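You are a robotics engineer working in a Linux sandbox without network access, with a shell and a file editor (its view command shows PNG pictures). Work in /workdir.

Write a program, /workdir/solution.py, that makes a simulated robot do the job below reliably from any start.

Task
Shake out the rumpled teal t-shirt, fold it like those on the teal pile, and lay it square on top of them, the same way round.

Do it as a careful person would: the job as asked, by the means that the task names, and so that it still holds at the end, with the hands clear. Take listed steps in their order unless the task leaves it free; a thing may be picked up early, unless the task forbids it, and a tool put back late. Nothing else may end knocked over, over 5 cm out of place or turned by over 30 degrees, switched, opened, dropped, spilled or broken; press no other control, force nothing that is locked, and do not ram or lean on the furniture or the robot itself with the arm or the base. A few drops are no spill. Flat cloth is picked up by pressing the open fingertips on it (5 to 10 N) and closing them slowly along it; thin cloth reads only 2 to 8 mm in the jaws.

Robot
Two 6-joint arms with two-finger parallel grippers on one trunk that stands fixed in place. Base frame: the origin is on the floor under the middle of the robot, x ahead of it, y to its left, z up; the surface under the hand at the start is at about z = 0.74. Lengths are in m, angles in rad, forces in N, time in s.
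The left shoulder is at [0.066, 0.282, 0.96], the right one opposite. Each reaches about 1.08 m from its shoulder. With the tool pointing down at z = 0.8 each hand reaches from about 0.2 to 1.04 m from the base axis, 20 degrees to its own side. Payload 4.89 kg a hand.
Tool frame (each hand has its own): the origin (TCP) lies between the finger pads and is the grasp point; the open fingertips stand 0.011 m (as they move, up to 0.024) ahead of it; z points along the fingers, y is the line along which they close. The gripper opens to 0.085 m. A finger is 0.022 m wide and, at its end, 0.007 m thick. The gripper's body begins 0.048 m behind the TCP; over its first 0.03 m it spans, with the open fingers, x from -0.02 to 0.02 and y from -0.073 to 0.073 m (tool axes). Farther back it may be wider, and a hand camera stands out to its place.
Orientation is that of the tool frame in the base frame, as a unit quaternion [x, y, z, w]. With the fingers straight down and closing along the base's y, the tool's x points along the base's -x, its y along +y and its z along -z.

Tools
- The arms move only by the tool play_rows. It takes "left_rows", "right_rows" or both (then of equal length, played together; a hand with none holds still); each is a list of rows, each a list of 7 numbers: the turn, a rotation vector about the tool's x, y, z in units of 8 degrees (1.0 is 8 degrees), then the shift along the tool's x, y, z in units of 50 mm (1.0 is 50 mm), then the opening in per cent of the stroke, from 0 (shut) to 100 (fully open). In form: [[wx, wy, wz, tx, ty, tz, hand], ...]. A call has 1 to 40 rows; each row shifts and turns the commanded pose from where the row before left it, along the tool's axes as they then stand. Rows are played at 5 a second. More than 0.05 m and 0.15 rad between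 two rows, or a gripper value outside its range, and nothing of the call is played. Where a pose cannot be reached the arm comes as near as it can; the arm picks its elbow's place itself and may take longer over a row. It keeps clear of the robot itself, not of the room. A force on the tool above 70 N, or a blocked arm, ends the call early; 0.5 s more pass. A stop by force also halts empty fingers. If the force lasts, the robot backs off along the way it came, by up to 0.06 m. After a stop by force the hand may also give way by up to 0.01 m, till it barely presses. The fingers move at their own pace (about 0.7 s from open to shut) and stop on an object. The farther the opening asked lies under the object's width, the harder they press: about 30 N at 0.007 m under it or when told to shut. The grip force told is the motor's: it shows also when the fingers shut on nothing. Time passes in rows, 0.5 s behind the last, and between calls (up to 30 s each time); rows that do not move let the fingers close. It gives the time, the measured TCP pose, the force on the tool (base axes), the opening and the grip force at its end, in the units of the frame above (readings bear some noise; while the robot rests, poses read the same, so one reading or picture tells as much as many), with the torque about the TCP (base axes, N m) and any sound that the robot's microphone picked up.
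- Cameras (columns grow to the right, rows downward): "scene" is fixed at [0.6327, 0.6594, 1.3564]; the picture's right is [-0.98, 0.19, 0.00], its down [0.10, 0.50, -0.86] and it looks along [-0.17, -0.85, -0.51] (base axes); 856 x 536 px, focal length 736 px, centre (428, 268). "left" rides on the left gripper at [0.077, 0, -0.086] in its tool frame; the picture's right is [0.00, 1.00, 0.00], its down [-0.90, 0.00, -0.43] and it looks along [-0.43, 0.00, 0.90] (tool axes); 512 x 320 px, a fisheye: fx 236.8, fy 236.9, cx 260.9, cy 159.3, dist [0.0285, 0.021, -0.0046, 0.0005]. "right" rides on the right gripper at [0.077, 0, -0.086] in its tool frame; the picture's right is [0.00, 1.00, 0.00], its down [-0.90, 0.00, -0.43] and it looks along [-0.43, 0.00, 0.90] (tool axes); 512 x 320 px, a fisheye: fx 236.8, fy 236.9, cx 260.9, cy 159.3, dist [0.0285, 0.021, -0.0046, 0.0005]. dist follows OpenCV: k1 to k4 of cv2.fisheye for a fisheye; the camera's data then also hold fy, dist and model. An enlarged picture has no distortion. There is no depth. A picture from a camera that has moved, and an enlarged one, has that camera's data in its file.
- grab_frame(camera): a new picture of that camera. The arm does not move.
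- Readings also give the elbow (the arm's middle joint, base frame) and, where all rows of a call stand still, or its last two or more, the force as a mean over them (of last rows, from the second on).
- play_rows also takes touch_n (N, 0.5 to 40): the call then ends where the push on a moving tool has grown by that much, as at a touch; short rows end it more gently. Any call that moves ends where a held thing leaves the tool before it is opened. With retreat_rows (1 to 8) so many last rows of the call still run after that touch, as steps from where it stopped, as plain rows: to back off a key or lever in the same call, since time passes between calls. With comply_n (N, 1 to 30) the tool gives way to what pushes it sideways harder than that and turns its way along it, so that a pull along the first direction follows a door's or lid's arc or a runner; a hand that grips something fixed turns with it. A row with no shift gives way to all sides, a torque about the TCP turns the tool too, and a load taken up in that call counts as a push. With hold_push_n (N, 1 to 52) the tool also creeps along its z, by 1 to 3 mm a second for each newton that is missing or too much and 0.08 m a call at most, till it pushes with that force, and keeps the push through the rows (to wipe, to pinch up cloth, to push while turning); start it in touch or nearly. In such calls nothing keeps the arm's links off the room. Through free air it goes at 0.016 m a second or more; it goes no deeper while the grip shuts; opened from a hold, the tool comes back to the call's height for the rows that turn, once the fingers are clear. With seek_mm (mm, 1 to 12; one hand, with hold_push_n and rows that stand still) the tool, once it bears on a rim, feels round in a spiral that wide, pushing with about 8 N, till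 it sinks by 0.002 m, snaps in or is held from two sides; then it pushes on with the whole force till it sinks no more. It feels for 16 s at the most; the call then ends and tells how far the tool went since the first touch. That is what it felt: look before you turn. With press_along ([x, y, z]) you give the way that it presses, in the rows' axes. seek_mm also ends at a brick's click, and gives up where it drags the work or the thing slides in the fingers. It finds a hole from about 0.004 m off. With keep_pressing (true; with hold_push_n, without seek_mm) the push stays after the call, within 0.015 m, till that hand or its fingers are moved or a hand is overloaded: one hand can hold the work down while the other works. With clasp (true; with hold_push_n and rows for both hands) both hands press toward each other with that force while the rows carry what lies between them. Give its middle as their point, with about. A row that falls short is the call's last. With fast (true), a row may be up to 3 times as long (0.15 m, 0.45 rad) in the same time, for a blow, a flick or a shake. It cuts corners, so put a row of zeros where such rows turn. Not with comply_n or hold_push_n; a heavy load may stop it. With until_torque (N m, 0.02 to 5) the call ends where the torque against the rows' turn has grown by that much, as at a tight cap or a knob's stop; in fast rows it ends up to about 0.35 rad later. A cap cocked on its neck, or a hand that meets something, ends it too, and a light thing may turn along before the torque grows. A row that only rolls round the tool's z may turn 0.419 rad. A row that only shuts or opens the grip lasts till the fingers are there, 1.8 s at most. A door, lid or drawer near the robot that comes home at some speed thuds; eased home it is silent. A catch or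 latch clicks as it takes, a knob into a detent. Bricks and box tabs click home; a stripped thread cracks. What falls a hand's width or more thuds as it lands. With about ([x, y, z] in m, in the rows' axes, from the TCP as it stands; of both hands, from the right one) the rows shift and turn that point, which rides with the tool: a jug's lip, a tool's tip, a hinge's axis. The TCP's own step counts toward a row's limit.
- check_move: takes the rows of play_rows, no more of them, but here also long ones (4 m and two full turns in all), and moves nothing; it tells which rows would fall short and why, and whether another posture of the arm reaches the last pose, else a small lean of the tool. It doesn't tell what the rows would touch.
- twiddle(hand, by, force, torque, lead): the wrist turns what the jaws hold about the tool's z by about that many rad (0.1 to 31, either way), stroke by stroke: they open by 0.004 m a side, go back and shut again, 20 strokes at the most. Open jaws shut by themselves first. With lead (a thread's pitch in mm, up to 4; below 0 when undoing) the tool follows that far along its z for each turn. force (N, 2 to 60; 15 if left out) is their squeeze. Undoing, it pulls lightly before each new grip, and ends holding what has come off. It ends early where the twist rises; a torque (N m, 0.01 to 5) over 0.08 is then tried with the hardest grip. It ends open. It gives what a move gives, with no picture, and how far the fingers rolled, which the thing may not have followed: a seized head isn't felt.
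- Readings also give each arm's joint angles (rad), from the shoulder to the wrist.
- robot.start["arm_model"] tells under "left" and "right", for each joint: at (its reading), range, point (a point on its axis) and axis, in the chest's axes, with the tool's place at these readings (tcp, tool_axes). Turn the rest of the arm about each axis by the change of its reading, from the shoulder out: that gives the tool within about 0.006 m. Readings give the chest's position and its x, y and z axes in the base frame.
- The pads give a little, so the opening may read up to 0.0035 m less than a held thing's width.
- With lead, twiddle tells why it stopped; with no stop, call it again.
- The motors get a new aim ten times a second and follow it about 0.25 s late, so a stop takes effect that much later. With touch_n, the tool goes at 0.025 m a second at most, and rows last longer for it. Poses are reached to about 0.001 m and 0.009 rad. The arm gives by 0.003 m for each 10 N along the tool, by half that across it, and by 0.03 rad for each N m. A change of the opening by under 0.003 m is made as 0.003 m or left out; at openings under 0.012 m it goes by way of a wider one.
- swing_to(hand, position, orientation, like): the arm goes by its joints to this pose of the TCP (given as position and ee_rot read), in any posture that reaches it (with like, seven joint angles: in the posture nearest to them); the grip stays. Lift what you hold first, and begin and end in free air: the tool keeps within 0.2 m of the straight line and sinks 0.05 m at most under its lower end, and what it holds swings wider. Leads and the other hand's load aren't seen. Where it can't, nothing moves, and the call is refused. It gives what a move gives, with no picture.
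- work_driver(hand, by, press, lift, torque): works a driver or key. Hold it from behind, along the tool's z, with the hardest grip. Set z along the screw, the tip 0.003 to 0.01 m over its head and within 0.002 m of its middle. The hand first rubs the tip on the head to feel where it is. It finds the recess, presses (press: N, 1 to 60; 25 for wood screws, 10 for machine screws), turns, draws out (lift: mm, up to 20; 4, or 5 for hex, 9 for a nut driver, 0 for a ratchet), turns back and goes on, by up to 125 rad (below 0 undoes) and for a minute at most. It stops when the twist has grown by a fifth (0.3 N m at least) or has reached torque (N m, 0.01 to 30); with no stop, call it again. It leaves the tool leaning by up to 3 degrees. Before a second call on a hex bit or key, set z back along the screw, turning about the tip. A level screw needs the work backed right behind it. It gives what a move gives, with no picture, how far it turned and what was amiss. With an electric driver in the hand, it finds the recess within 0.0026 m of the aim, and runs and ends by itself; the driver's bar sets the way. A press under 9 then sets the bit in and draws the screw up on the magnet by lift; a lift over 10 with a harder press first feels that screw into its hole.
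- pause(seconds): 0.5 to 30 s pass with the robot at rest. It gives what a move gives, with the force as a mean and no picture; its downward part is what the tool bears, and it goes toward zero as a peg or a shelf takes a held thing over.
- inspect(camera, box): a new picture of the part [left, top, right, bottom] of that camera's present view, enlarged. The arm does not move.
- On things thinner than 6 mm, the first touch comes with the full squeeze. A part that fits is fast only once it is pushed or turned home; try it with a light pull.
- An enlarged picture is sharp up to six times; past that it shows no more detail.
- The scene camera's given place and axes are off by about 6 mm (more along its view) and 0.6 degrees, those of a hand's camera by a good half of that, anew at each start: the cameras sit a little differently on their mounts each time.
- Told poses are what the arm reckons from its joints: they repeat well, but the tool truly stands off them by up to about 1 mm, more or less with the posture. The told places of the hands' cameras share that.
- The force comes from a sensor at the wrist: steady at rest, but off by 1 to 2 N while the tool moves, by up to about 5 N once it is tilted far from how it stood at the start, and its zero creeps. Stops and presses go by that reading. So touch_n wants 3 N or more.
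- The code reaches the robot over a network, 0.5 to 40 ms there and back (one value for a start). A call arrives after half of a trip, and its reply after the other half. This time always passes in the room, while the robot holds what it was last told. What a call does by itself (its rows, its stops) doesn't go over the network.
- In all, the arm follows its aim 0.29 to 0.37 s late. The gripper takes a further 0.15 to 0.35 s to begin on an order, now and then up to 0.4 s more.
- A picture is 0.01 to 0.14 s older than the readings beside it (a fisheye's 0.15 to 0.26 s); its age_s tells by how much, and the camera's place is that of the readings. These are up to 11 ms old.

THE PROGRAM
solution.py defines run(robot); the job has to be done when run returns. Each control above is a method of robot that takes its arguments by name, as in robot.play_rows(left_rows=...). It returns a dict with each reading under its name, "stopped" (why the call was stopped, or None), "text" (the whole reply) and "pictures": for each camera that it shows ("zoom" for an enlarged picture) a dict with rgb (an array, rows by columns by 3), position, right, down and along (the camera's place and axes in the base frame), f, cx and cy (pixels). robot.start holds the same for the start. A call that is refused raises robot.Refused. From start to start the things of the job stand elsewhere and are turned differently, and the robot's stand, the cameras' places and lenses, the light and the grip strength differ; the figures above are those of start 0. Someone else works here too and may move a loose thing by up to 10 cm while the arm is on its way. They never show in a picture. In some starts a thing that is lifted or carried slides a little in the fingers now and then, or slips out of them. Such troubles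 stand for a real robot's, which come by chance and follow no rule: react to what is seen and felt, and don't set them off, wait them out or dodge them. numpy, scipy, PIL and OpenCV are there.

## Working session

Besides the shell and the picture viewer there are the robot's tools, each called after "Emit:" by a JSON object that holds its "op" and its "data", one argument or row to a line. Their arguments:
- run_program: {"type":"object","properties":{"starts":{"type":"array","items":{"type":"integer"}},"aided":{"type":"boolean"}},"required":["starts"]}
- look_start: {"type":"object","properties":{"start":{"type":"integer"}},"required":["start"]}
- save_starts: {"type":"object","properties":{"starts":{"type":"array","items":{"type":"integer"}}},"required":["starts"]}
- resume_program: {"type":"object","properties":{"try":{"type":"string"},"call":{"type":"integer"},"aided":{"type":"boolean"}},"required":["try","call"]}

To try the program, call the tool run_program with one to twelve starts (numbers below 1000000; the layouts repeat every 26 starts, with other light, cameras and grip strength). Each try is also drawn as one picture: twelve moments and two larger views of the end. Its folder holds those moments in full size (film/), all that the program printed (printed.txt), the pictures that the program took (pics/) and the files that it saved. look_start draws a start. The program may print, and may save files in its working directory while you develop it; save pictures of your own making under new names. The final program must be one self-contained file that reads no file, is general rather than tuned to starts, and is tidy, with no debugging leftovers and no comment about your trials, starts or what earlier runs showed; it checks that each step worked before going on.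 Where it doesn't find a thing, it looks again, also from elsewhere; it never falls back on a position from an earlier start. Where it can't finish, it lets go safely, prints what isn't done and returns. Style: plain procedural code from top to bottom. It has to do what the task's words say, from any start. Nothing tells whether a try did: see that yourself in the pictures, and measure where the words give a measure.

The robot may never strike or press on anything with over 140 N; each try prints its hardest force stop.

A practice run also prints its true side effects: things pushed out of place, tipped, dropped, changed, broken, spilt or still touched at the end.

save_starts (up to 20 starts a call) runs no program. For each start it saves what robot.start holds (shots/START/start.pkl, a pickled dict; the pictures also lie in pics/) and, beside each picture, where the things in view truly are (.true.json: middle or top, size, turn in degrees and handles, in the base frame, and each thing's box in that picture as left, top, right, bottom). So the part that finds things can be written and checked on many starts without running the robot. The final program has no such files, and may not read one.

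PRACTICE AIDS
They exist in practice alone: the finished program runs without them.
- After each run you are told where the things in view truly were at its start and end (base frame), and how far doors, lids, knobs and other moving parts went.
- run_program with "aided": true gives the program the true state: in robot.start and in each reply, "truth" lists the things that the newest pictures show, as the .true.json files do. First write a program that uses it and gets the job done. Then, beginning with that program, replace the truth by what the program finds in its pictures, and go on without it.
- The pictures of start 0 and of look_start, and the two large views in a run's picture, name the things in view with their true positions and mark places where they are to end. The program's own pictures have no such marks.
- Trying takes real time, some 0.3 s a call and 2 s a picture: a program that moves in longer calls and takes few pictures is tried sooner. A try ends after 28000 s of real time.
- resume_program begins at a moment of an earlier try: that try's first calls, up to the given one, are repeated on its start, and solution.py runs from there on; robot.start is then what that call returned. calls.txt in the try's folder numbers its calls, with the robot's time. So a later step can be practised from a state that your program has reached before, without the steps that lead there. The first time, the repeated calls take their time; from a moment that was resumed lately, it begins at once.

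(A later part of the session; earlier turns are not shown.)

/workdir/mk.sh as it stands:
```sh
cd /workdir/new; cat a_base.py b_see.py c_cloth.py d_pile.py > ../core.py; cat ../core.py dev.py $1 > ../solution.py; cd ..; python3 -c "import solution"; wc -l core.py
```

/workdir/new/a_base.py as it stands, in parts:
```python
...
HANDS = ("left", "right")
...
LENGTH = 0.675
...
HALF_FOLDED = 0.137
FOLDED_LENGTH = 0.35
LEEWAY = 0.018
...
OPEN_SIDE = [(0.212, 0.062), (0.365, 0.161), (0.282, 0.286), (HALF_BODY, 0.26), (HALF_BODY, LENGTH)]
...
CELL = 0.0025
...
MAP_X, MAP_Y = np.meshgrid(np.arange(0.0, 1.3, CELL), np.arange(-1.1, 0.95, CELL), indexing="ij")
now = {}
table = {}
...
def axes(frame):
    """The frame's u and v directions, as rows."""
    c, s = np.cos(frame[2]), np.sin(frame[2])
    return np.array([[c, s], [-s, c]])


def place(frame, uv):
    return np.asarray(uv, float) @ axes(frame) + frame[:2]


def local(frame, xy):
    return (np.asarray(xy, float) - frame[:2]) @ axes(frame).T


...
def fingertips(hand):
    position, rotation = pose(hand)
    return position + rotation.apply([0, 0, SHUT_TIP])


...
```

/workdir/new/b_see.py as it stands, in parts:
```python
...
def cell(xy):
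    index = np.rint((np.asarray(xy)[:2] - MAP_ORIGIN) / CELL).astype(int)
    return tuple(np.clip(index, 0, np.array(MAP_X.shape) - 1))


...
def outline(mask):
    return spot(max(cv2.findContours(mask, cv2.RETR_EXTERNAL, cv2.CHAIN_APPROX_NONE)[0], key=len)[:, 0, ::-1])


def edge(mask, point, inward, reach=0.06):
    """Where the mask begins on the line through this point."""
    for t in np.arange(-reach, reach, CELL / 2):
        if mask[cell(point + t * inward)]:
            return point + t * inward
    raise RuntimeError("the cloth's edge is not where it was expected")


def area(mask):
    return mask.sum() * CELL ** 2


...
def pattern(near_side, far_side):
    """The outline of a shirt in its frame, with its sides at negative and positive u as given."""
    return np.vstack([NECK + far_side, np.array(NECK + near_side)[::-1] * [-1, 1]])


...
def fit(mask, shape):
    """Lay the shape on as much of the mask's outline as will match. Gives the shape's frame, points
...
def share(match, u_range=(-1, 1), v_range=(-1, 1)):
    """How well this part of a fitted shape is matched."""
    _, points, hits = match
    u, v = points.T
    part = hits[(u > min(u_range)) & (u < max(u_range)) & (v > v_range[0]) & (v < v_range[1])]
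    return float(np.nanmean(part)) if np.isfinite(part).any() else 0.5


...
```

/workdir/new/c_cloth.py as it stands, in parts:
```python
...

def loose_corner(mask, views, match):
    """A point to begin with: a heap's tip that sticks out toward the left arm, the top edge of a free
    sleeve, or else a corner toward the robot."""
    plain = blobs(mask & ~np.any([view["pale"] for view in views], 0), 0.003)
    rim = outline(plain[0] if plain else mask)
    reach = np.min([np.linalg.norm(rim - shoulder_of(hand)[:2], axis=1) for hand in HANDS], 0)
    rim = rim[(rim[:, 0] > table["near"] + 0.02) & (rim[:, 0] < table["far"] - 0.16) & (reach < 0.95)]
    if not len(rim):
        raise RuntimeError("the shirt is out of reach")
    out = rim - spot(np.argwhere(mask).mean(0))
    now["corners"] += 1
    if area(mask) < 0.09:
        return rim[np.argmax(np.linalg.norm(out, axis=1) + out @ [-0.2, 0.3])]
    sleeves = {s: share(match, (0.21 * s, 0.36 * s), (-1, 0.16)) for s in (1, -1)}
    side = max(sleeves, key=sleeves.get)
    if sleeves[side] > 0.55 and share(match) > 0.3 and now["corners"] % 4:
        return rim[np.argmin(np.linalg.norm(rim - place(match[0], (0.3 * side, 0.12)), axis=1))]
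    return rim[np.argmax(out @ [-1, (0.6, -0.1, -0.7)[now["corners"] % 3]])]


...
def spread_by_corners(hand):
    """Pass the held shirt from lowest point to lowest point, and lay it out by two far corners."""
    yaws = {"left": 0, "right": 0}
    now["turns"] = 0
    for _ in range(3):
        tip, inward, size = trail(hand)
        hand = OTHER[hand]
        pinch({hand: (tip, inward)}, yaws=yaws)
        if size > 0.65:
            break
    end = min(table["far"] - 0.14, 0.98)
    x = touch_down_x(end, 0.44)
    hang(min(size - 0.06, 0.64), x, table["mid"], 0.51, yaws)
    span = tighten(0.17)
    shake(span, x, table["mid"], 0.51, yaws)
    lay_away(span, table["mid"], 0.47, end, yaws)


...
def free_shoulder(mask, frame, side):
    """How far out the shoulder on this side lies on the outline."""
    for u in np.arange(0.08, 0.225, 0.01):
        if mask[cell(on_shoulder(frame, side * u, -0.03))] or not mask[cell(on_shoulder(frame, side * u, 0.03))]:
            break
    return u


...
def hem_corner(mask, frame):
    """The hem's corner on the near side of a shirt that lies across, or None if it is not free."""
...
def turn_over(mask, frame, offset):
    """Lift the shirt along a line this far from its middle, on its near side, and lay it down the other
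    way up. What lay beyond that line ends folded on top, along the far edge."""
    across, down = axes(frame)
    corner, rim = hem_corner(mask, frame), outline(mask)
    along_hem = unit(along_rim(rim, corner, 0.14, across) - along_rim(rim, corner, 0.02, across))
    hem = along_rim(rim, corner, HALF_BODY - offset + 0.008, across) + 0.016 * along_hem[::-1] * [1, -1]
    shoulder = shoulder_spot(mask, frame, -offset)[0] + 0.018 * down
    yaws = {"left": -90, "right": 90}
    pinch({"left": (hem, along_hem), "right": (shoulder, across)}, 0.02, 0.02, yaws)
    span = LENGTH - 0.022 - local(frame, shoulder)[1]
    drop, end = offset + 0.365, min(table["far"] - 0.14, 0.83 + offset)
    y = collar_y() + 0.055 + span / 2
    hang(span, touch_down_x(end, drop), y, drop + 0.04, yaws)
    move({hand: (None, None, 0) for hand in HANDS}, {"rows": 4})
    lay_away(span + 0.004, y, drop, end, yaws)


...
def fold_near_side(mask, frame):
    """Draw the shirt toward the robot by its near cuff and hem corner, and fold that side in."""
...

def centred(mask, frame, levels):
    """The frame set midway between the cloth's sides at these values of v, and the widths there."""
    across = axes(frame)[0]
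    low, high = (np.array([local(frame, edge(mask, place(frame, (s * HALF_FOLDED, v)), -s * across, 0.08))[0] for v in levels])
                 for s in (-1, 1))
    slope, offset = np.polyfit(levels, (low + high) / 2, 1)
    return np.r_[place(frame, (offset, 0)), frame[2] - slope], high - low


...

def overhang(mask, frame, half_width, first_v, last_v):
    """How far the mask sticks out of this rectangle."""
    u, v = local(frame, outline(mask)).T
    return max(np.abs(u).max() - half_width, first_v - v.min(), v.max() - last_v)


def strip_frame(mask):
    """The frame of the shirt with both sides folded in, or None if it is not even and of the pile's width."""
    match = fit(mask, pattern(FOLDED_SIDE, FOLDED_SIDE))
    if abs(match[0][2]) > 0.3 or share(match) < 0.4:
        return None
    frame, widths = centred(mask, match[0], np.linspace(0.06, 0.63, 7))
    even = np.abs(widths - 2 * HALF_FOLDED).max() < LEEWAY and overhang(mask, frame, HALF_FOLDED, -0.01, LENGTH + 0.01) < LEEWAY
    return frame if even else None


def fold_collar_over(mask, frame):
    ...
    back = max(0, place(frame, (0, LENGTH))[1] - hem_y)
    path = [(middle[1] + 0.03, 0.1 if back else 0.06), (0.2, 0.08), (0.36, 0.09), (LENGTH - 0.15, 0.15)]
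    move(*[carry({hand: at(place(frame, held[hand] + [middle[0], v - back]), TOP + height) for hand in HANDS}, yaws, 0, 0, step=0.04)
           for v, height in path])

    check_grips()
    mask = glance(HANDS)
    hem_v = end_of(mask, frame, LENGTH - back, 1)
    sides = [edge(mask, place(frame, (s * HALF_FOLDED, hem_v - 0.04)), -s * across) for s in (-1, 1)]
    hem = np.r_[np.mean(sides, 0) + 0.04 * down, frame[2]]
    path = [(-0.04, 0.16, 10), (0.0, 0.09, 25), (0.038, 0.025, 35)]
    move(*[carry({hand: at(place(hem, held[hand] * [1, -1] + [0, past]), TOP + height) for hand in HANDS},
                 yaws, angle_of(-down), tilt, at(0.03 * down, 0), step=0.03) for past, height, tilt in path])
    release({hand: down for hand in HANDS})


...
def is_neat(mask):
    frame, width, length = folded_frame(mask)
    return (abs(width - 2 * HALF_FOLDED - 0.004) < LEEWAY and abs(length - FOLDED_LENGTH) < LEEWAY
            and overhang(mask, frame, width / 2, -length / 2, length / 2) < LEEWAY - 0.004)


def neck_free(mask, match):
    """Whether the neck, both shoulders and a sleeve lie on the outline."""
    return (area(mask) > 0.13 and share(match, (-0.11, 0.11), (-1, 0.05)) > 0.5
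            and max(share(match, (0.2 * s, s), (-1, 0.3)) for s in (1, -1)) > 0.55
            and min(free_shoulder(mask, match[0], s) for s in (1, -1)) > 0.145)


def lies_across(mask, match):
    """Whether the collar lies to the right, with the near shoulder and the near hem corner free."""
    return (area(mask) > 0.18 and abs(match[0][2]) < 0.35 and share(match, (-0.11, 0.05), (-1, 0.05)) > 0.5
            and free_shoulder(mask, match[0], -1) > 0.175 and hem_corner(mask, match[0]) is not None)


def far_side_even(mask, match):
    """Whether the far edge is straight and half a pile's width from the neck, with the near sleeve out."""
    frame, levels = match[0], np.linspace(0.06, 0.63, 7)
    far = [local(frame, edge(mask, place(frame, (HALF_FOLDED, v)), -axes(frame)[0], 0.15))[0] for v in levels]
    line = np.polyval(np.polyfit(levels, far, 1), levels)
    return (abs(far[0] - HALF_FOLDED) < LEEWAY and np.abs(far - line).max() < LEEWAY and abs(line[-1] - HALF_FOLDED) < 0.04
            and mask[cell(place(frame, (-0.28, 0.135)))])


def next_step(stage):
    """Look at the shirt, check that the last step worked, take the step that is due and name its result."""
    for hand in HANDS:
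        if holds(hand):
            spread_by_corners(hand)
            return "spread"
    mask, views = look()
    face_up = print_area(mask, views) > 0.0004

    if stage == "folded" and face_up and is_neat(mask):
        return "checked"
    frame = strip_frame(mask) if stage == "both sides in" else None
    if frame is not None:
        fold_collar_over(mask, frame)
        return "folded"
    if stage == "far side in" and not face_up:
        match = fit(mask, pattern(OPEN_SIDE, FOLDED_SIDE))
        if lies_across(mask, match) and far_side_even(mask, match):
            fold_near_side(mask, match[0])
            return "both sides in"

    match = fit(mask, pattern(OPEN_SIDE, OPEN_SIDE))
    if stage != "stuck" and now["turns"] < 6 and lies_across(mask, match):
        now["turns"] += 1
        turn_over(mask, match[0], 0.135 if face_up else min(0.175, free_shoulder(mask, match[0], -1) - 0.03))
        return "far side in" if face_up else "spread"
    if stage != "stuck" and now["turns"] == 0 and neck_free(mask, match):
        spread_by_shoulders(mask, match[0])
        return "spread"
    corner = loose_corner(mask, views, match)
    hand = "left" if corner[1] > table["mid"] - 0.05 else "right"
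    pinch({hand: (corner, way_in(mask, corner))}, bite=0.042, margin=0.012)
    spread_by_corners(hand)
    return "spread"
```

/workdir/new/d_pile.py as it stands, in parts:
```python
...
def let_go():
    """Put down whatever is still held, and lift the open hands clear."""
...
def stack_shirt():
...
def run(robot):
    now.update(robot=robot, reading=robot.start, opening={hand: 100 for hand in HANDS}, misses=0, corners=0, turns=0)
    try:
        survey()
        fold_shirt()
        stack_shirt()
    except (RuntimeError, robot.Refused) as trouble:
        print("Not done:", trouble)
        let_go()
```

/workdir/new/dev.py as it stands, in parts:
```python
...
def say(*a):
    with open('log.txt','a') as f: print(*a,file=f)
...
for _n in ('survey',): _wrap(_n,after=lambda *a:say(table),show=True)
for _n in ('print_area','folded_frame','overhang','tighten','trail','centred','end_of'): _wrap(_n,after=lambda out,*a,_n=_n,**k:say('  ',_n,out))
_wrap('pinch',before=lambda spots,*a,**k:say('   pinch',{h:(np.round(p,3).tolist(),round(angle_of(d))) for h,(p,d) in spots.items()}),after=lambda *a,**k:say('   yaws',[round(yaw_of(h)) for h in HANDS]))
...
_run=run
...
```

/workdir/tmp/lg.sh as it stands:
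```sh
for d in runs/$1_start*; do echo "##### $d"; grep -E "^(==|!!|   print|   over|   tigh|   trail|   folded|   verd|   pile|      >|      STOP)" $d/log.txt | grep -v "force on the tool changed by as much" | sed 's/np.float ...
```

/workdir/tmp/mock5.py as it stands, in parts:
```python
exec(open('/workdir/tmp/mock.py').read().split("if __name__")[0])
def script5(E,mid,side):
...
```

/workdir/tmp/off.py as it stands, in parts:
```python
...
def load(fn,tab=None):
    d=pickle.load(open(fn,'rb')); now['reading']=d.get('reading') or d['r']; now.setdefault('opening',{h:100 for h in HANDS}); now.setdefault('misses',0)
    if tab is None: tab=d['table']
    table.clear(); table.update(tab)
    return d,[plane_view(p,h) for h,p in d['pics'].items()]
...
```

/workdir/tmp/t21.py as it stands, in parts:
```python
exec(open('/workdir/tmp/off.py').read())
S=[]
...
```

```bash
cd /workdir; python3 - <<'E'
def sub(fn,a,b):
    s=open('/workdir/new/'+fn).read(); assert s.count(a)==1,(fn,a,s.count(a)); open('/workdir/new/'+fn,'w').write(s.replace(a,b))
sub('c_cloth.py','''    sleeves = {s: share(match, (0.21 * s, 0.36 * s), (-1, 0.16)) for s in (1, -1)}
    side = max(sleeves, key=sleeves.get)
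    if sleeves[side] > 0.55 and share(match) > 0.3 and now["corners"] % 4:
''','''    side = max((1, -1), key=lambda s: sleeve_top(match, s))
    if sleeve_top(match, side) > 0.7 and now["corners"] % 4:
''')
sub('c_cloth.py','''def loose_corner(''','''def sleeve_top(match, side):
    return share(match, (0.21 * side, 0.36 * side), (-1, 0.16))


def loose_corner(''')
s=open('/workdir/new/c_cloth.py').read()
a=s.index('def neck_free'); b=s.index('def next_step')
s=s[:a]+'''def neck_free(mask, match):
    """Whether the neck, both shoulders and a sleeve lie on the outline."""
    return (area(mask) > 0.13 and share(match) > 0.2
            and share(match, (-0.11, 0.11), (-1, 0.05)) + max(sleeve_top(match, s) for s in (1, -1)) > 1.25
            and min(free_shoulder(mask, match[0], s) for s in (1, -1)) > 0.145)


def lies_across(mask, match):
    """Whether the collar lies to the right, with the near shoulder and the near hem corner free."""
    return (area(mask) > 0.18 and abs(match[0][2]) < 0.35 and share(match, (-0.11, 0.05), (-1, 0.05)) > 0.5
            and free_shoulder(mask, match[0], -1) > 0.175 and hem_corner(mask, match[0]) is not None)


def far_side_even(mask, frame):
    """Whether the far edge is straight and half a pile's width from the neck, with the near sleeve out."""
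    levels = np.linspace(0.06, 0.63, 7)
    far = [local(frame, edge(mask, place(frame, (HALF_FOLDED, v)), -axes(frame)[0], 0.3))[0] for v in levels]
    line = np.polyval(np.polyfit(levels, far, 1), levels)
    return (abs(far[0] - HALF_FOLDED) < LEEWAY and np.abs(far - line).max() < LEEWAY and abs(line[-1] - HALF_FOLDED) < 0.04
            and mask[cell(place(frame, (-0.28, 0.135)))])


'''+s[b:]
a=s.index('    if stage == "far side in" and not face_up'); b=s.index('    if stage != "stuck" and now["turns"] == 0')
s=s[:a]+'''
    match = fit(mask, pattern(OPEN_SIDE, OPEN_SIDE))
    if stage != "stuck" and lies_across(mask, match):
        frame = np.r_[place(match[0], (neck_u(mask, match[0], 0), 0)), match[0][2]]
        if stage == "far side in" and not face_up and far_side_even(mask, frame):
            fold_near_side(mask, frame)
            return "both sides in"
        if now["turns"] < 6:
            now["turns"] += 1
            turn_over(mask, frame, 0.135 if face_up else min(0.175, free_shoulder(mask, frame, -1) - 0.03))
            return "far side in" if face_up else "spread"
'''+s[b:]
s=s.replace('''def overhang(''','''def neck_u(mask, frame, v):
    """The u midway between the collar's two tips, which lie near this v."""
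    rim = local(frame, gaussian_filter1d(outline(mask), 1.5, axis=0, mode="wrap"))
    return np.mean([rim[np.argmin(np.abs(rim[:, 1] - v + 0.04) + 3 * (rim[:, 0] - u) ** 2), 0] for u in (-0.075, 0.075)])


def overhang(''')
open('/workdir/new/c_cloth.py','w').write(s)
E
sh mk.sh; cat > tmp/t24.py <<'E'
exec(open('/workdir/tmp/off.py').read())
S=[]
for f in sys.argv[1:]: S+=pickle.load(open(f,'rb'))
for s in S:
    table.clear(); table.update(s['table']); m=np.unpackbits(s['mask']).reshape(MAP_X.shape)
    if area(m)<0.15 or s['name']<'019': continue
    mt=fit(m,pattern(OPEN_SIDE,OPEN_SIDE)); nk=np.array(s['T']['neck'][:2])
    if not lies_across(m,mt): continue
    du=neck_u(m,mt[0],0); fr=np.r_[place(mt[0],(du,0)),mt[0][2]]
    far=[local(fr,edge(m,place(fr,(HALF_FOLDED,v)),-axes(fr)[0],0.3))[0] for v in np.linspace(0.06,0.63,7)]
    print(s['name'],'true u %.3f horn u %.3f'%(local(mt[0],nk)[0],du),np.round(far,3),far_side_even(m,fr),'P%.4f'%s['print'])
E
python3 tmp/t24.py tmp/set1.pkl tmp/set2.pkl
```

```text
1170 core.py
019_start0/054 true u 0.015 horn u 0.005 [0.155 0.16  0.16  0.165 0.167 0.167 0.172] 1 P0.0000
019_start0/067 true u 0.026 horn u 0.002 [0.173 0.175 0.171 0.172 0.176 0.172 0.171] False P0.0071
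019_start0/080 true u -0.006 horn u -0.006 [0.163 0.162 0.165 0.166 0.168 0.172 0.172] False P0.0000
019_start0/093 true u 0.036 horn u 0.008 [0.171 0.172 0.171 0.168 0.162 0.166 0.166] False P0.0078
019_start22/054 true u 0.012 horn u -0.000 [0.13  0.133 0.142 0.147 0.143 0.155 0.126] 1 P0.0000
019_start3/062 true u 0.021 horn u 0.000 [0.143 0.15  0.163 0.163 0.165 0.176 0.178] False P0.0000
019_start9/046 true u 0.010 horn u 0.002 [0.163 0.157 0.17  0.181 0.181 0.185 0.185] False P0.0000
020_start0/097 true u 0.022 horn u 0.002 [0.155 0.18  0.177 0.17  0.176 0.181 0.191] False P0.0094
020_start0/109 true u 0.019 horn u -0.002 [0.156 0.153 0.148 0.153 0.153 0.156 0.158] False P0.0000
020_start13/078 true u 0.023 horn u 0.003 [0.145 0.143 0.14  0.145 0.148 0.151 0.15 ] 1 P0.0042
020_start13/090 true u 0.003 horn u 0.006 [0.158 0.155 0.152 0.155 0.161 0.163 0.167] False P0.0000
020_start3/082 true u 0.005 horn u -0.002 [0.16  0.152 0.147 0.14  0.137 0.142 0.145] False P0.0000
020_start3/094 true u 0.001 horn u -0.012 [0.16  0.157 0.166 0.161 0.161 0.161 0.17 ] False P0.0070
020_start3/106 true u -0.024 horn u -0.023 [0.138 0.142 0.147 0.156 0.158 0.165 0.168] 0 P0.0000
020_start9/046 true u 0.016 horn u -0.002 [0.133 0.136 0.142 0.148 0.158 0.172 0.181] False P0.0000
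020_start9/058 true u 0.012 horn u 0.001 [0.177 0.17  0.167 0.161 0.166 0.171 0.178] False P0.0079
020_start9/070 true u 0.003 horn u -0.006 [0.142 0.142 0.142 0.143 0.143 0.151 0.163] 1 P0.0000Traceback (most recent call last):
  File "/workdir/tmp/t24.py", line 10, in <module>
    far=[local(fr,edge(m,place(fr,(HALF_FOLDED,v)),-axes(fr)[0],0.3))[0] for v in np.linspace(0.06,0.63,7)]
                  ~~~~^^^^^^^^^^^^^^^^^^^^^^^^^^^^^^^^^^^^^^^^^^^^^^
  File "<string>", line 336, in edge
RuntimeError: the cloth's edge is not where it was expected
```

```bash
cd /workdir; python3 - <<'E'
def sub(fn,a,b):
    s=open('/workdir/'+fn).read(); assert s.count(a)==1,(fn,a,s.count(a)); open('/workdir/'+fn,'w').write(s.replace(a,b))
sub('new/c_cloth.py','''def centred(mask, frame, levels):
    """The frame set midway between the cloth's sides at these values of v, and the widths there."""
    across = axes(frame)[0]
    low, high = (np.array([local(frame, edge(mask, place(frame, (s * HALF_FOLDED, v)), -s * across, 0.08))[0] for v in levels])
                 for s in (-1, 1))
''','''def sides_at(mask, frame, levels):
    """The least and the greatest u of the cloth at these values of v."""
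    u, v = local(frame, outline(mask)).T
    level = np.abs(v - np.array(levels)[:, None]) < CELL
    return np.where(level, u, 0).min(1) - CELL / 2, np.where(level, u, 0).max(1) + CELL / 2


def centred(mask, frame, levels):
    """The frame set midway between the cloth's sides at these values of v, and the widths there."""
    low, high = sides_at(mask, frame, levels)
''')
sub('new/c_cloth.py','''    far = [local(frame, edge(mask, place(frame, (HALF_FOLDED, v)), -axes(frame)[0], 0.3))[0] for v in levels]
''','''    far = sides_at(mask, frame, levels)[1]
''')
sub('new/c_cloth.py','''    sides = [edge(mask, place(frame, (s * HALF_FOLDED, hem_v - 0.04)), -s * across) for s in (-1, 1)]
    hem = np.r_[np.mean(sides, 0) + 0.04 * down, frame[2]]
''','''    hem = np.r_[place(frame, (np.mean(sides_at(mask, frame, [hem_v - 0.04])), hem_v)), frame[2]]
''')
sub('tmp/t24.py',"far=[local(fr,edge(m,place(fr,(HALF_FOLDED,v)),-axes(fr)[0],0.3))[0] for v in np.linspace(0.06,0.63,7)]","far=sides_at(m,fr,np.linspace(0.06,0.63,7))[1]")
E
sh mk.sh;python3 tmp/t24.py tmp/set2.pkl
```

```text
1174 core.py
021_start26/180 true u 0.039 horn u 0.023 [0.139 0.146 0.152 0.156 0.163 0.169 0.001] False P0.0074
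021_start29/047 true u 0.008 horn u 0.004 [0.142 0.138 0.142 0.136 0.14  0.141 0.137] 1 P0.0000
021_start29/059 true u 0.014 horn u 0.005 [0.171 0.157 0.143 0.131 0.138 0.146 0.157] False P0.0059
021_start29/071 true u -0.012 horn u -0.006 [0.137 0.127 0.122 0.129 0.126 0.128 0.135] 1 P0.0000
021_start35/047 true u 0.006 horn u 0.005 [0.157 0.154 0.161 0.165 0.178 0.177 0.182] False P0.0000
021_start35/059 true u 0.014 horn u -0.000 [0.16  0.147 0.144 0.144 0.143 0.14  0.165] False P0.0052
021_start35/071 true u -0.003 horn u 0.003 [0.137 0.125 0.128 0.126 0.131 0.139 0.155] 1 P0.0000
021_start43/066 true u 0.009 horn u 0.004 [0.157 0.156 0.16  0.164 0.165 0.166 0.173] False P0.0000
021_start43/078 true u -0.002 horn u -0.005 [0.176 0.169 0.162 0.152 0.147 0.153 0.163] False P0.0071
021_start43/090 true u -0.010 horn u -0.005 [0.126 0.104 0.098 0.1   0.091 0.098 0.104] False P0.0000
021_start43/102 true u 0.004 horn u -0.004 [0.166 0.148 0.143 0.137 0.134 0.144 0.163] False P0.0067
021_start43/114 true u -0.019 horn u -0.008 [0.12  0.105 0.103 0.096 0.094 0.092 0.095] False P0.0000
021_start48/047 true u -0.003 horn u 0.001 [0.163 0.167 0.162 0.159 0.158 0.16  0.165] False P0.0000
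021_start48/059 true u -0.003 horn u -0.002 [0.167 0.156 0.155 0.151 0.152 0.156 0.163] False P0.0064
021_start48/071 true u -0.023 horn u -0.010 [0.119 0.118 0.119 0.115 0.123 0.126 0.135] 0 P0.0000
021_start48/110 true u 0.027 horn u -0.004 [0.148 0.155 0.151 0.15  0.149 0.153 0.162] 1 P0.0044
021_start48/122 true u -0.006 horn u 0.002 [0.155 0.152 0.144 0.139 0.143 0.145 0.147] 1 P0.0001
```

```bash
cd /workdir; python3 - <<'E'
def sub(fn,a,b):
    s=open('/workdir/'+fn).read(); assert s.count(a)==1,(fn,a,s.count(a)); open('/workdir/'+fn,'w').write(s.replace(a,b))
s=open('/workdir/new/c_cloth.py').read()
a=s.index('def far_side_even'); b=s.index('def next_step')
s=s[:a]+'''def far_side_even(mask, frame):
    """Whether the far edge is straight and half a pile's width from the neck, with the near sleeve out.
    Part of what it misses that place by is made up for in the next fold."""
    levels = np.linspace(0.06, 0.63, 7)
    far = sides_at(mask, frame, levels)[1]
    line = np.polyval(np.polyfit(levels, far, 1), levels)
    miss = line[0] - HALF_FOLDED
    now["far_fold"] = np.clip(now["far_fold"] - 0.6 * miss, HALF_FOLDED - 0.01, HALF_FOLDED + 0.03)
    return (abs(miss) < LEEWAY and np.abs(far - line).max() < LEEWAY and abs(line[-1] - HALF_FOLDED) < 0.045
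            and mask[cell(place(frame, (-0.28, 0.135)))] > 0)


'''+s[b:]
open('/workdir/new/c_cloth.py','w').write(s)
sub('new/c_cloth.py','0.135 if face_up else','now["far_fold"] if face_up else')
sub('new/c_cloth.py','''    now["turns"] = 0
''','''    now.update(turns=0, far_fold=HALF_FOLDED + 0.006)
''')
sub('new/d_pile.py','''    now.update(robot=robot, reading=robot.start, opening={hand: 100 for hand in HANDS}, misses=0, corners=0, turns=0)
''','''    now.update(robot=robot, reading=robot.start, opening={hand: 100 for hand in HANDS},
               misses=0, corners=0, turns=0, far_fold=HALF_FOLDED + 0.006)
''')
sub('new/c_cloth.py','''    even = np.abs(widths - 2 * HALF_FOLDED).max() < LEEWAY and overhang(mask, frame, HALF_FOLDED, -0.01, LENGTH + 0.01) < LEEWAY
''','''    even = (np.abs(widths - 2 * HALF_FOLDED).max() < LEEWAY + 0.004 and abs(neck_u(mask, frame, 0)) < LEEWAY + 0.004
            and overhang(mask, frame, HALF_FOLDED, -0.01, LENGTH + 0.01) < LEEWAY)
''')
sub('new/c_cloth.py','abs(length - FOLDED_LENGTH) < LEEWAY','abs(length - FOLDED_LENGTH - 0.008) < LEEWAY')
sub('new/dev.py',"'centred','end_of')","'centred','end_of','neck_u','sides_at','clamp_pile')")
E
cat > new/r35.py <<'E'

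def _resumed(robot):
    import glob
    now.update(robot=robot, reading=robot.start, opening={hand: 100 for hand in HANDS}, misses=0, corners=0, turns=0, far_fold=0.143)
    table.update(_pickle.load(open(_FROM,'rb'))['table'])
    try:
        stage=_STAGE
        while stage!='checked':
            new=next_step(stage)
            if new=='spread': return
            stage=new
        stack_shirt()
    except RuntimeError as e: say('Not done',e); let_go()
_FROM,_STAGE='/workdir/runs/021_start35/080_look.pkl','both sides in'
def _main(robot):
    return _resumed(robot) if robot.start['clock']>0 else _run(robot)
E
sh mk.sh; cat tmp/mock.py | head -60; grep -n "" runs/021_start35/calls.txt | sed -n 88,98p | cut -c1-150; grep -h -A3 "hang<turn_over" runs/021_start{35,43}/log.txt | grep -v "T " | cut -c1-170 | head -12
```

```text
1179 core.py
import sys,os,pickle
src=open('/workdir/solution.py').read(); DIR='/tmp/mock/'+(sys.argv[1] if len(sys.argv)>1 else 'x').replace(':','_'); os.makedirs(DIR,exist_ok=True); os.chdir(DIR)
exec(src); _D['mock']=True; _D['limit']=300
World={}
class Mock:
    class Refused(Exception): pass
    def __init__(s):
        s.p={h:np.array([0.55,0.3*SIDE[h],1.08]) for h in HANDS}; s.R={h:aim() for h in HANDS}; s.g={h:100 for h in HANDS}; s.t=0; s.start=s.reply(); s.bad=[]
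    def reply(s):
        r=dict(clock=round(s.t,1),stopped=None,text='clock',pictures={h:dict(position=s.p[h]+s.R[h].apply([0.077,0,-0.086])) for h in HANDS})
        for h in HANDS: r.update({h+'_position':s.p[h].tolist(),h+'_ee_rot':s.R[h].as_quat().tolist(),h+'_width':max(0.004,s.g[h]*0.00085),h+'_grasp_force':0,h+'_wrist_force':[0,0,0]})
        return r
    def play_rows(s,fast=False,**kw):
        n=max(len(kw.get(h+'_rows',[])) for h in HANDS); who=_who2()
        if kw.get('touch_n')==4: n=int(n*0.6)
        for i in range(n):
            for h in HANDS:
                if h+'_rows' not in kw: continue
                row=np.array(kw[h+'_rows'][i]); k=3 if fast else 1
                assert np.linalg.norm(row[3:6])*0.05<=0.05*k+1e-9 and np.linalg.norm(row[:3])*np.radians(8)<=0.15*k+1e-9 and 0<=row[6]<=100,row
                s.p[h]=s.p[h]+s.R[h].apply(row[3:6]*0.05); s.R[h]=s.R[h]*Rotation.from_rotvec(row[:3]*np.radians(8)); s.g[h]=row[6]
                ch,q=joints(h,s.p[h],s.R[h]); d=np.linalg.norm(ch[3]-shoulder_of(h))
                body=s.p[h]+s.R[h].apply([[0,0,-0.06],[0,0,-0.3],[0.04,0,-0.086]])
                rim=s.p[h]+s.R[h].apply([[0.11, 0.025, -0.065], [0.11, -0.025, -0.065], [0, 0.07, -0.05],[0, -0.07, -0.05], [-0.08, 0, -0.13]])
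                why=[w for w,b in (('far',d>0.817),('near',d<0.17),('sing',q<0.2),('wall',body[:,0].max()>World['E']+0.58),('rim',rim[:,2].min()<TOP+0.004)) if b]
                if why: s.bad.append((who+str(_D['n']+1),h[0],why[0],np.round(s.p[h],2).tolist(),round(float(d),3),round(float(q),2)))
            g=arm_gap(*[skeleton(h,s.p[h],s.R[h]) for h in HANDS])
            if g<0.135: s.bad.append((who+str(_D['n']+1),'gap',round(g,3)))
        s.t+=0.2*n+0.5; r=s.reply()
        if kw.get('touch_n')==4: r['stopped']='touch'
        return r
    def grab_frame(s,camera): return s.reply()
    def pause(s,seconds): s.t+=seconds; return s.reply()
def _who2():
    f=sys._getframe(2); names=[]
    while f and len(names)<2:
        if f.f_code.co_name not in ('move','wrapper','call'): names.append(f.f_code.co_name)
        f=f.f_back
    return '<'.join(names)
def plane_view(picture,hand,z=0):
    E,mid=World['E'],World['mid']; teal=np.zeros(MAP_X.shape,np.uint8)
    pile=table['pile'] if table.get('pile') is not None else np.r_[E+0.251,mid-0.565,np.pi/2]
    polys=[place(pile,folded_pattern())]+([World['poly']] if World['poly'] is not None else [])
    for poly in polys: cv2.fillPoly(teal,[np.int32([cell(p)[::-1] for p in poly])],1)
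    rgb=np.ones(MAP_X.shape+(3,),np.float32); rgb[MAP_X<E]=0.4; rgb[MAP_Y>mid+0.42]=(0.7,0.5,0.3); rgb[teal>0]=(0.2,0.4,0.35)
    orange=np.zeros(MAP_X.shape,bool)
    for c in [pile[:2]]+([np.mean(World['poly'],0)] if World['up'] else []):
        k=np.hypot(MAP_X-c[0],MAP_Y-c[1])<0.035; rgb[k]=(0.9,0.6,0.4); teal[k]=0; orange|=k
    return dict(picture=picture,hand=hand,seen=np.ones(MAP_X.shape,bool),rgb=rgb,teal=teal>0,pale=teal==0,orange=orange,weight=np.ones(MAP_X.shape,np.float32))
def put(poly,up=False): World.update(poly=None if poly is None else np.array(poly),up=up)
OPEN=pattern(OPEN_SIDE,OPEN_SIDE)
def after_corners(out,hand):
    side=World['side']; x1=fingertips('left')[0]; mid=World['mid']
    A=np.array([0.228,0.66])*[-side,1]; C=np.array([0.365,0.161])*[side,1]
    d=(A-C)*side; f=np.r_[0,0,np.pi/2-np.arctan2(d[1],d[0])]; f[:2]=np.array([x1,mid])-place(f,(A+C)/2)
    q=place(f,resample(OPEN,0.01)[0]); put(q[q[:,0]<x1+0.01]); World['st']='diag'
def before_glance(hands):
    if World['st']=='collar':
        f=World['f']; f[1]=min(f[1],fingertips('left')[1]+0.14-LENGTH); put(place(f,pattern(FOLDED_SIDE,FOLDED_SIDE))); World['st']='x'
    if len(hands)==1:
88:88 154.6 s grab_frame
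89:89 157.0 s play_rows
90:90 158.9 s play_rows
91:91 159.0 s grab_frame
92:92 159.0 s grab_frame
93:93 159.1 s grab_frame
94:94 159.2 s grab_frame
95:95 159.3 s grab_frame
96:96 160.7 s play_rows
97:97 160.7 s grab_frame
98:98 160.8 s grab_frame
 51 hang<turn_over[9] t=95.9 R801 | l [0.248, 0.46, 1.341] F[0.1, -0.5, -0.2] w0.004 | r [0.246, -0.129, 1.341] F[0.8, 0.5, 0.2] w0.0043
 52 turn_over<next_step[5] t=97.5 R812 | l [0.248, 0.46, 1.341] F[0.5, -0.5, -0.2] w0.004 | r [0.246, -0.129, 1.342] F[1.0, 0.6, -0.3] w0.0043
 54 lay_away<turn_over[13] t=101.1 R854 | l [0.751, 0.458, 0.777] F[-0.8, -0.6, -0.1] w0.004 | r [0.75, -0.13, 0.776] F[0.9, -0.1, 1.6] w0.0043
 56 release<lay_away[7] t=103.7 R879 | l [0.785, 0.458, 0.857] F[-0.7, -0.5, -0.2] w0.0252 | r [0.784, -0.13, 0.857] F[1.0, -0.1, 0.3] w0.0256
--
 63 hang<turn_over[8] t=113.7 R936 | l [0.252, 0.47, 1.303] F[-0.2, -0.9, -0.7] w0.0036 | r [0.242, -0.13, 1.3] F[1.0, 0.6, -0.1] w0.004
 64 turn_over<next_step[5] t=115.3 R947 | l [0.252, 0.471, 1.302] F[0.0, -0.5, -0.4] w0.0036 | r [0.242, -0.13, 1.3] F[0.9, 0.7, 0.0] w0.004
 66 lay_away<turn_over[12] t=118.8 R986 | l [0.748, 0.472, 0.776] F[-1.0, -1.5, 0.6] w0.0036 | r [0.75, -0.132, 0.776] F[0.8, -0.1, 1.7] w0.0043
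 68 release<lay_away[7] t=121.4 R1010 | l [0.784, 0.474, 0.856] F[-0.5, -0.8, 0.0] w0.0256 | r [0.785, -0.132, 0.857] F[1.2, 0.2, 1.0] w0.0252
--
 70 hang<turn_over[10] t=140.2 R1332 | l [0.336, 0.299, 1.34] F[-0.4, -0.2, -1.1] w0.0039 | r [0.34, -0.289, 1.342] F[-0.7, 0.4, -1.3] w0.0039
 71 turn_over<next_step[5] t=142.6 R1375 | l [0.336, 0.299, 1.34] F[-0.5, -0.1, -0.9] w0.0039 | r [0.34, -0.289, 1.342] F[-0.5, 0.3, -1.2] w0.0039
```

```bash
cd /workdir; sed -i 's/span = LENGTH - 0.022 - local/span = LENGTH - 0.011 - local/' new/c_cloth.py; sed -i 's/far_fold=HALF_FOLDED + 0.006/far_fold=HALF_FOLDED + 0.004/' new/c_cloth.py new/d_pile.py; sh mk.sh; sed -n '60,200p' tmp/mock.py
```

```text
1179 core.py
    if len(hands)==1:
        g=fingertips(OTHER[hands[0]])
        if World['st']=='sh':
            hx=max(World['E']+0.07,0.36); y=g[1]+0.36
            put([[hx,y-0.22],[hx,y+0.22],[hx+0.3,y+0.2],[g[0],g[1]]])
        else:
            s=-SIDE[hands[0]]; put([[g[0],g[1]-0.48*s],[g[0]+0.1,g[1]-0.2*s],[g[0],g[1]],[g[0]-0.1,g[1]-0.2*s]])
def after_lay(out,span,y,drop,end,yaws):
    World['lay']=(y+span/2,y-span/2,end)
def after_sh(out,*a):
    yl,yr,end=World['lay']; World['st']='flat'; put(place(np.r_[end-0.2,yl-0.655,0],OPEN),World['side']>0)
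def after_turn(out,mask,match,offset):
    yl,yr,end=World['lay']; f=np.r_[end+0.005-offset,yl-0.66,0]
    put(place(f,pattern(OPEN_SIDE,[(offset-0.01,0.031),(offset-0.01,LENGTH)])),not World['up'])
def after_side(out,mask,match):
    f=match.copy(); f[0]=min(f[0],np.clip(0.48,table['near']+0.03,table['near']+0.22)+HALF_FOLDED); World['f']=f
    put(place(f,pattern(FOLDED_SIDE,FOLDED_SIDE)))
def after_collar(out,mask,match):
    g=(fingertips('left')+fingertips('right'))/2; World['f']=f=np.r_[g[0],g[1]+0.02-FOLDED_LENGTH/2,np.pi]; put(place(f,folded_pattern()),True)
_wrap('spread_by_corners',after=after_corners); _wrap('glance',before=before_glance); _wrap('lay_away',after=after_lay)
_wrap('spread_by_shoulders',before=lambda *a:World.update(st='sh'),after=after_sh); _wrap('turn_over',after=after_turn)
_wrap('fold_near_side',after=after_side); _wrap('fold_collar_over',before=lambda *a:World.update(st='collar'),after=after_collar); _wrap('draw_onto_pile',after=lambda *a:put(None))
def trial(E,mid,side):
    table.clear(); World.update(E=E,mid=mid,side=side,st='heap'); c=np.array([E+0.25,mid-0.06]); put(c+[[-.1,-.1],[.1,-.1],[.12,.1],[-.13,.12]])
    if os.path.exists('log.txt'): os.remove('log.txt')
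    m=Mock(); run(m); log=open('log.txt').read(); os.rename('log.txt',f'log_{E}_{mid}_{side}.txt')
    print(E,mid,side,'t',round(m.t),'calls',_D['n'],' '.join(l.split()[1][:11] for l in log.split('\n') if l.startswith('==')))
    for l in sorted(set(l for l in log.split('\n') if l.startswith('!!'))): print('    ',l)
    seen={}
    for b in m.bad: seen.setdefault(b[:3] if b[1]!='gap' else b[:2],[]).append(b)
    for k,v in seen.items(): print('    ',len(v),min(v,key=lambda b:b[2]) if k[1]=='gap' else v[len(v)//2])
ALL=[(0.44,0.12),(0.44,-0.17),(0.54,0.03),(0.49,0.19),(0.29,-0.02),(0.19,0.17),(0.44,-0.02),(0.44,0.03),(0.49,-0.02),(0.49,0.08),(0.39,-0.02),(0.39,0.03),(0.39,0.08),(0.34,0.03),(0.34,0.08),(0.29,0.08)]
if __name__=='__main__':
    for E,mid in eval('ALL['+(sys.argv[1] if len(sys.argv)>1 else ':6')+']'):
        trial(E,mid,1 if round(E*100+mid*100)%2 else -1)
```

```bash
cd /workdir; python3 - <<'E'
s=open('/workdir/tmp/mock.py').read()
s=s.replace("""        if kw.get('touch_n')==4: r['stopped']='touch'
""","""        if kw.get('touch_n')==4: r['stopped']='touch'
        if who.startswith('clamp'):
            s.k=getattr(s,'k',0)+1
            if s.k%2==0: r['left_wrist_force']=r['right_wrist_force']=[6,0,0]
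""").replace("g[1]+0.02-FOLDED_LENGTH/2","g[1]+0.04-FOLDED_LENGTH/2").replace("fingertips('left')[1]+0.14-LENGTH","fingertips('left')[1]+0.165-LENGTH")
open('/workdir/tmp/mock.py','w').write(s)
E
(python3 tmp/mock.py 0:3 > tmp/mo1.txt 2>&1 &  python3 tmp/mock.py 3:6 > tmp/mo2.txt 2>&1; wait); cat tmp/mo1.txt tmp/mo2.txt | cut -c1-250
```

```text
0.44 0.12 -1 t 194 calls 138 spread_by_c spread_by_s turn_over turn_over fold_near_s fold_collar push_pile turn_pile draw_onto_p draw_onto_p turn_pile push_pile
0.44 -0.17 1 t 185 calls 129 spread_by_c spread_by_s turn_over fold_near_s fold_collar push_pile turn_pile draw_onto_p draw_onto_p turn_pile push_pile
0.54 0.03 1 t 180 calls 129 spread_by_c spread_by_s turn_over fold_near_s fold_collar push_pile turn_pile draw_onto_p draw_onto_p turn_pile push_pile
     1 ('release<fold_collar_over64', 'r', 'far', [0.82, 0.29, 0.86], 0.82, 0.89)
0.49 0.19 -1 t 192 calls 138 spread_by_c spread_by_s turn_over turn_over fold_near_s fold_collar push_pile turn_pile draw_onto_p draw_onto_p turn_pile push_pile
0.29 -0.02 1 t 182 calls 129 spread_by_c spread_by_s turn_over fold_near_s fold_collar push_pile turn_pile draw_onto_p draw_onto_p turn_pile push_pile
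     1 ('release<fold_collar_over64', 'r', 'far', [0.73, 0.37, 0.87], 0.821, 0.99)
0.19 0.17 -1 t 191 calls 138 spread_by_c spread_by_s turn_over turn_over fold_near_s fold_collar push_pile turn_pile draw_onto_p draw_onto_p turn_pile push_pile
     1 ('view_pile<draw_onto_pile110', 'gap', 0.135)
```

```bash
cd /workdir; sed -n 75,79p runs/021_start35/calls.txt; sed -i "s#^_FROM,_STAGE=.*#_FROM,_STAGE='/workdir/runs/021_start35/080_look.pkl','both sides in'#" new/r35.py; python3 - <<'E'
import pickle,numpy as np
t=pickle.load(open('/workdir/runs/021_start35/080_look.pkl','rb'))['table']; print(t)
s=open('/workdir/new/r35.py').read()
s=s.replace("table.update(_pickle.load(open(_FROM,'rb'))['table'])","table.update(near=%r,far=%r,left=%r,mid=%r,pile=np.array(%r))"%(float(t['near']),float(t['far']),float(t['left']),float(t['mid']),t['pile'].tolist()))
open('/workdir/new/r35.py','w').write(s)
E
sh mk.sh r35.py
```

```text
75 134.7 s play_rows
76 134.7 s grab_frame
77 137.3 s play_rows
78 139.3 s play_rows
79 139.3 s grab_frame
{'near': np.float64(0.1975), 'far': np.float64(0.8975), 'mid': np.float64(0.18124999999999997), 'left': np.float64(0.605), 'pile': array([ 0.4393678 , -0.38266112,  1.57899099])}
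1179 core.py
```

Emit:
{"op": "resume_program", "data": {
  "try": "021_start35",
  "call": 77,
  "aided": true
}}

```text
start 35: the program ran to its end; ended at 309 s after 134 calls; force stops 0; side effects: crew pile was pushed out of place; picture: runs/022_start35/film.png
truly, at the start (base frame, m): teal t-shirt middle [0.38, 0.178, 0.785], its own corners (two of the hem, then the upper outer ends) [[0.38, 0.166, 0.795], [0.463, 0.203, 0.741], [0.405, 0.167, 0.741], [0.358, 0.302, 0.741]], the middle of its top edge [0.378, 0.217, 0.744], 13% lying open; folded teal t-shirt middle [0.441, -0.384, 0.769], turned -89.0 degrees; folded teal t-shirt middle [0.458, -0.379, 0.749], turned -91.0 degrees
truly, at the end (base frame, m): teal t-shirt middle [0.4, -0.182, 0.79], its own corners (two of the hem, then the upper outer ends) [[0.515, -0.157, 0.788], [0.515, -0.257, 0.785], [0.491, -0.132, 0.794], [0.446, -0.193, 0.784]], the middle of its top edge [0.59, -0.204, 0.766], 30% lying open
```

```bash
cd /workdir; sh tmp/lg.sh 022; cat runs/022_start35/printed.txt | tail -30; ls runs/022_start35
```

```text
##### runs/022_start35
 P 0.0 overhang 0.002 verdict strip_frame True
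== fold_collar_over 4 P 0.010 folded_frame (([0.554, 0.258 , 3.210]), (0.278), (0.351)) overhang 0.011 verdict is_neat True folded_frame (([0.562, 0.265, 3.212]), (0.281), (0.355)) pile [ 0.439 -0.382 1.585]
== push_pile 21 [(-0.196)] pile [ 0.436 -0.197 1.622]
== turn_pile 29 pile [ 0.576 -0.141 3.193]
== draw_onto_pile 50 [(0.355)] folded_frame (([ 0.604 , -0.142, 3.096]), (0.227), (0.333)) folded_frame (([0.583, 0.269 , 3.239]), (0.231), (0.351))
== draw_onto_pile 57 [(0.355)] folded_frame (([ 0.610 , -0.132, 3.091]), (0.224), (0.358)) pile [ 0.596 -0.106 3.115]
== turn_pile 64
!! move_pile the pile is not where it should be [('move_pile', 1063), ('look_at_pile', 1025)]
!! move_pile the pile is not where it should be [('move_pile', 1063), ('look_at_pile', 1025)]
!! move_pile the pile is not where it should be [('move_pile', 1063), ('look_at_pile', 1025)]
!! move_pile the pile is not where it should be [('move_pile', 1063), ('look_at_pile', 1025)]
!! move_pile the pile is not where it should be [('move_pile', 1063), ('look_at_pile', 1025)]
!! move_pile the pile is not where it should be [('move_pile', 1063), ('look_at_pile', 1025)]
!! stack_shirt the pile is not back in its place: the pile is not where it should be [('stack_shirt', 1164), ('repeat', 1153)]
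 > right hand out of reach, approached as far as the arm can: row 2 (row 2: joint 3 at its end (1 is at the shoulder); short by 0.004 m and 0.0 rad)
003_look.pkl
009_look.pkl
015_look.pkl
018_look.pkl
020_look.pkl
028_look.pkl
049_look.pkl
052_look.pkl
059_look.pkl
061_look.pkl
063_look.pkl
079_look.pkl
081_look.pkl
083_look.pkl
088_look.pkl
090_look.pkl
092_look.pkl
097_look.pkl
099_look.pkl
101_look.pkl
106_look.pkl
108_look.pkl
110_look.pkl
115_look.pkl
117_look.pkl
119_look.pkl
124_look.pkl
126_look.pkl
128_look.pkl
calls.txt
film
film.png
log.txt
pics
printed.txt
solution.py
```

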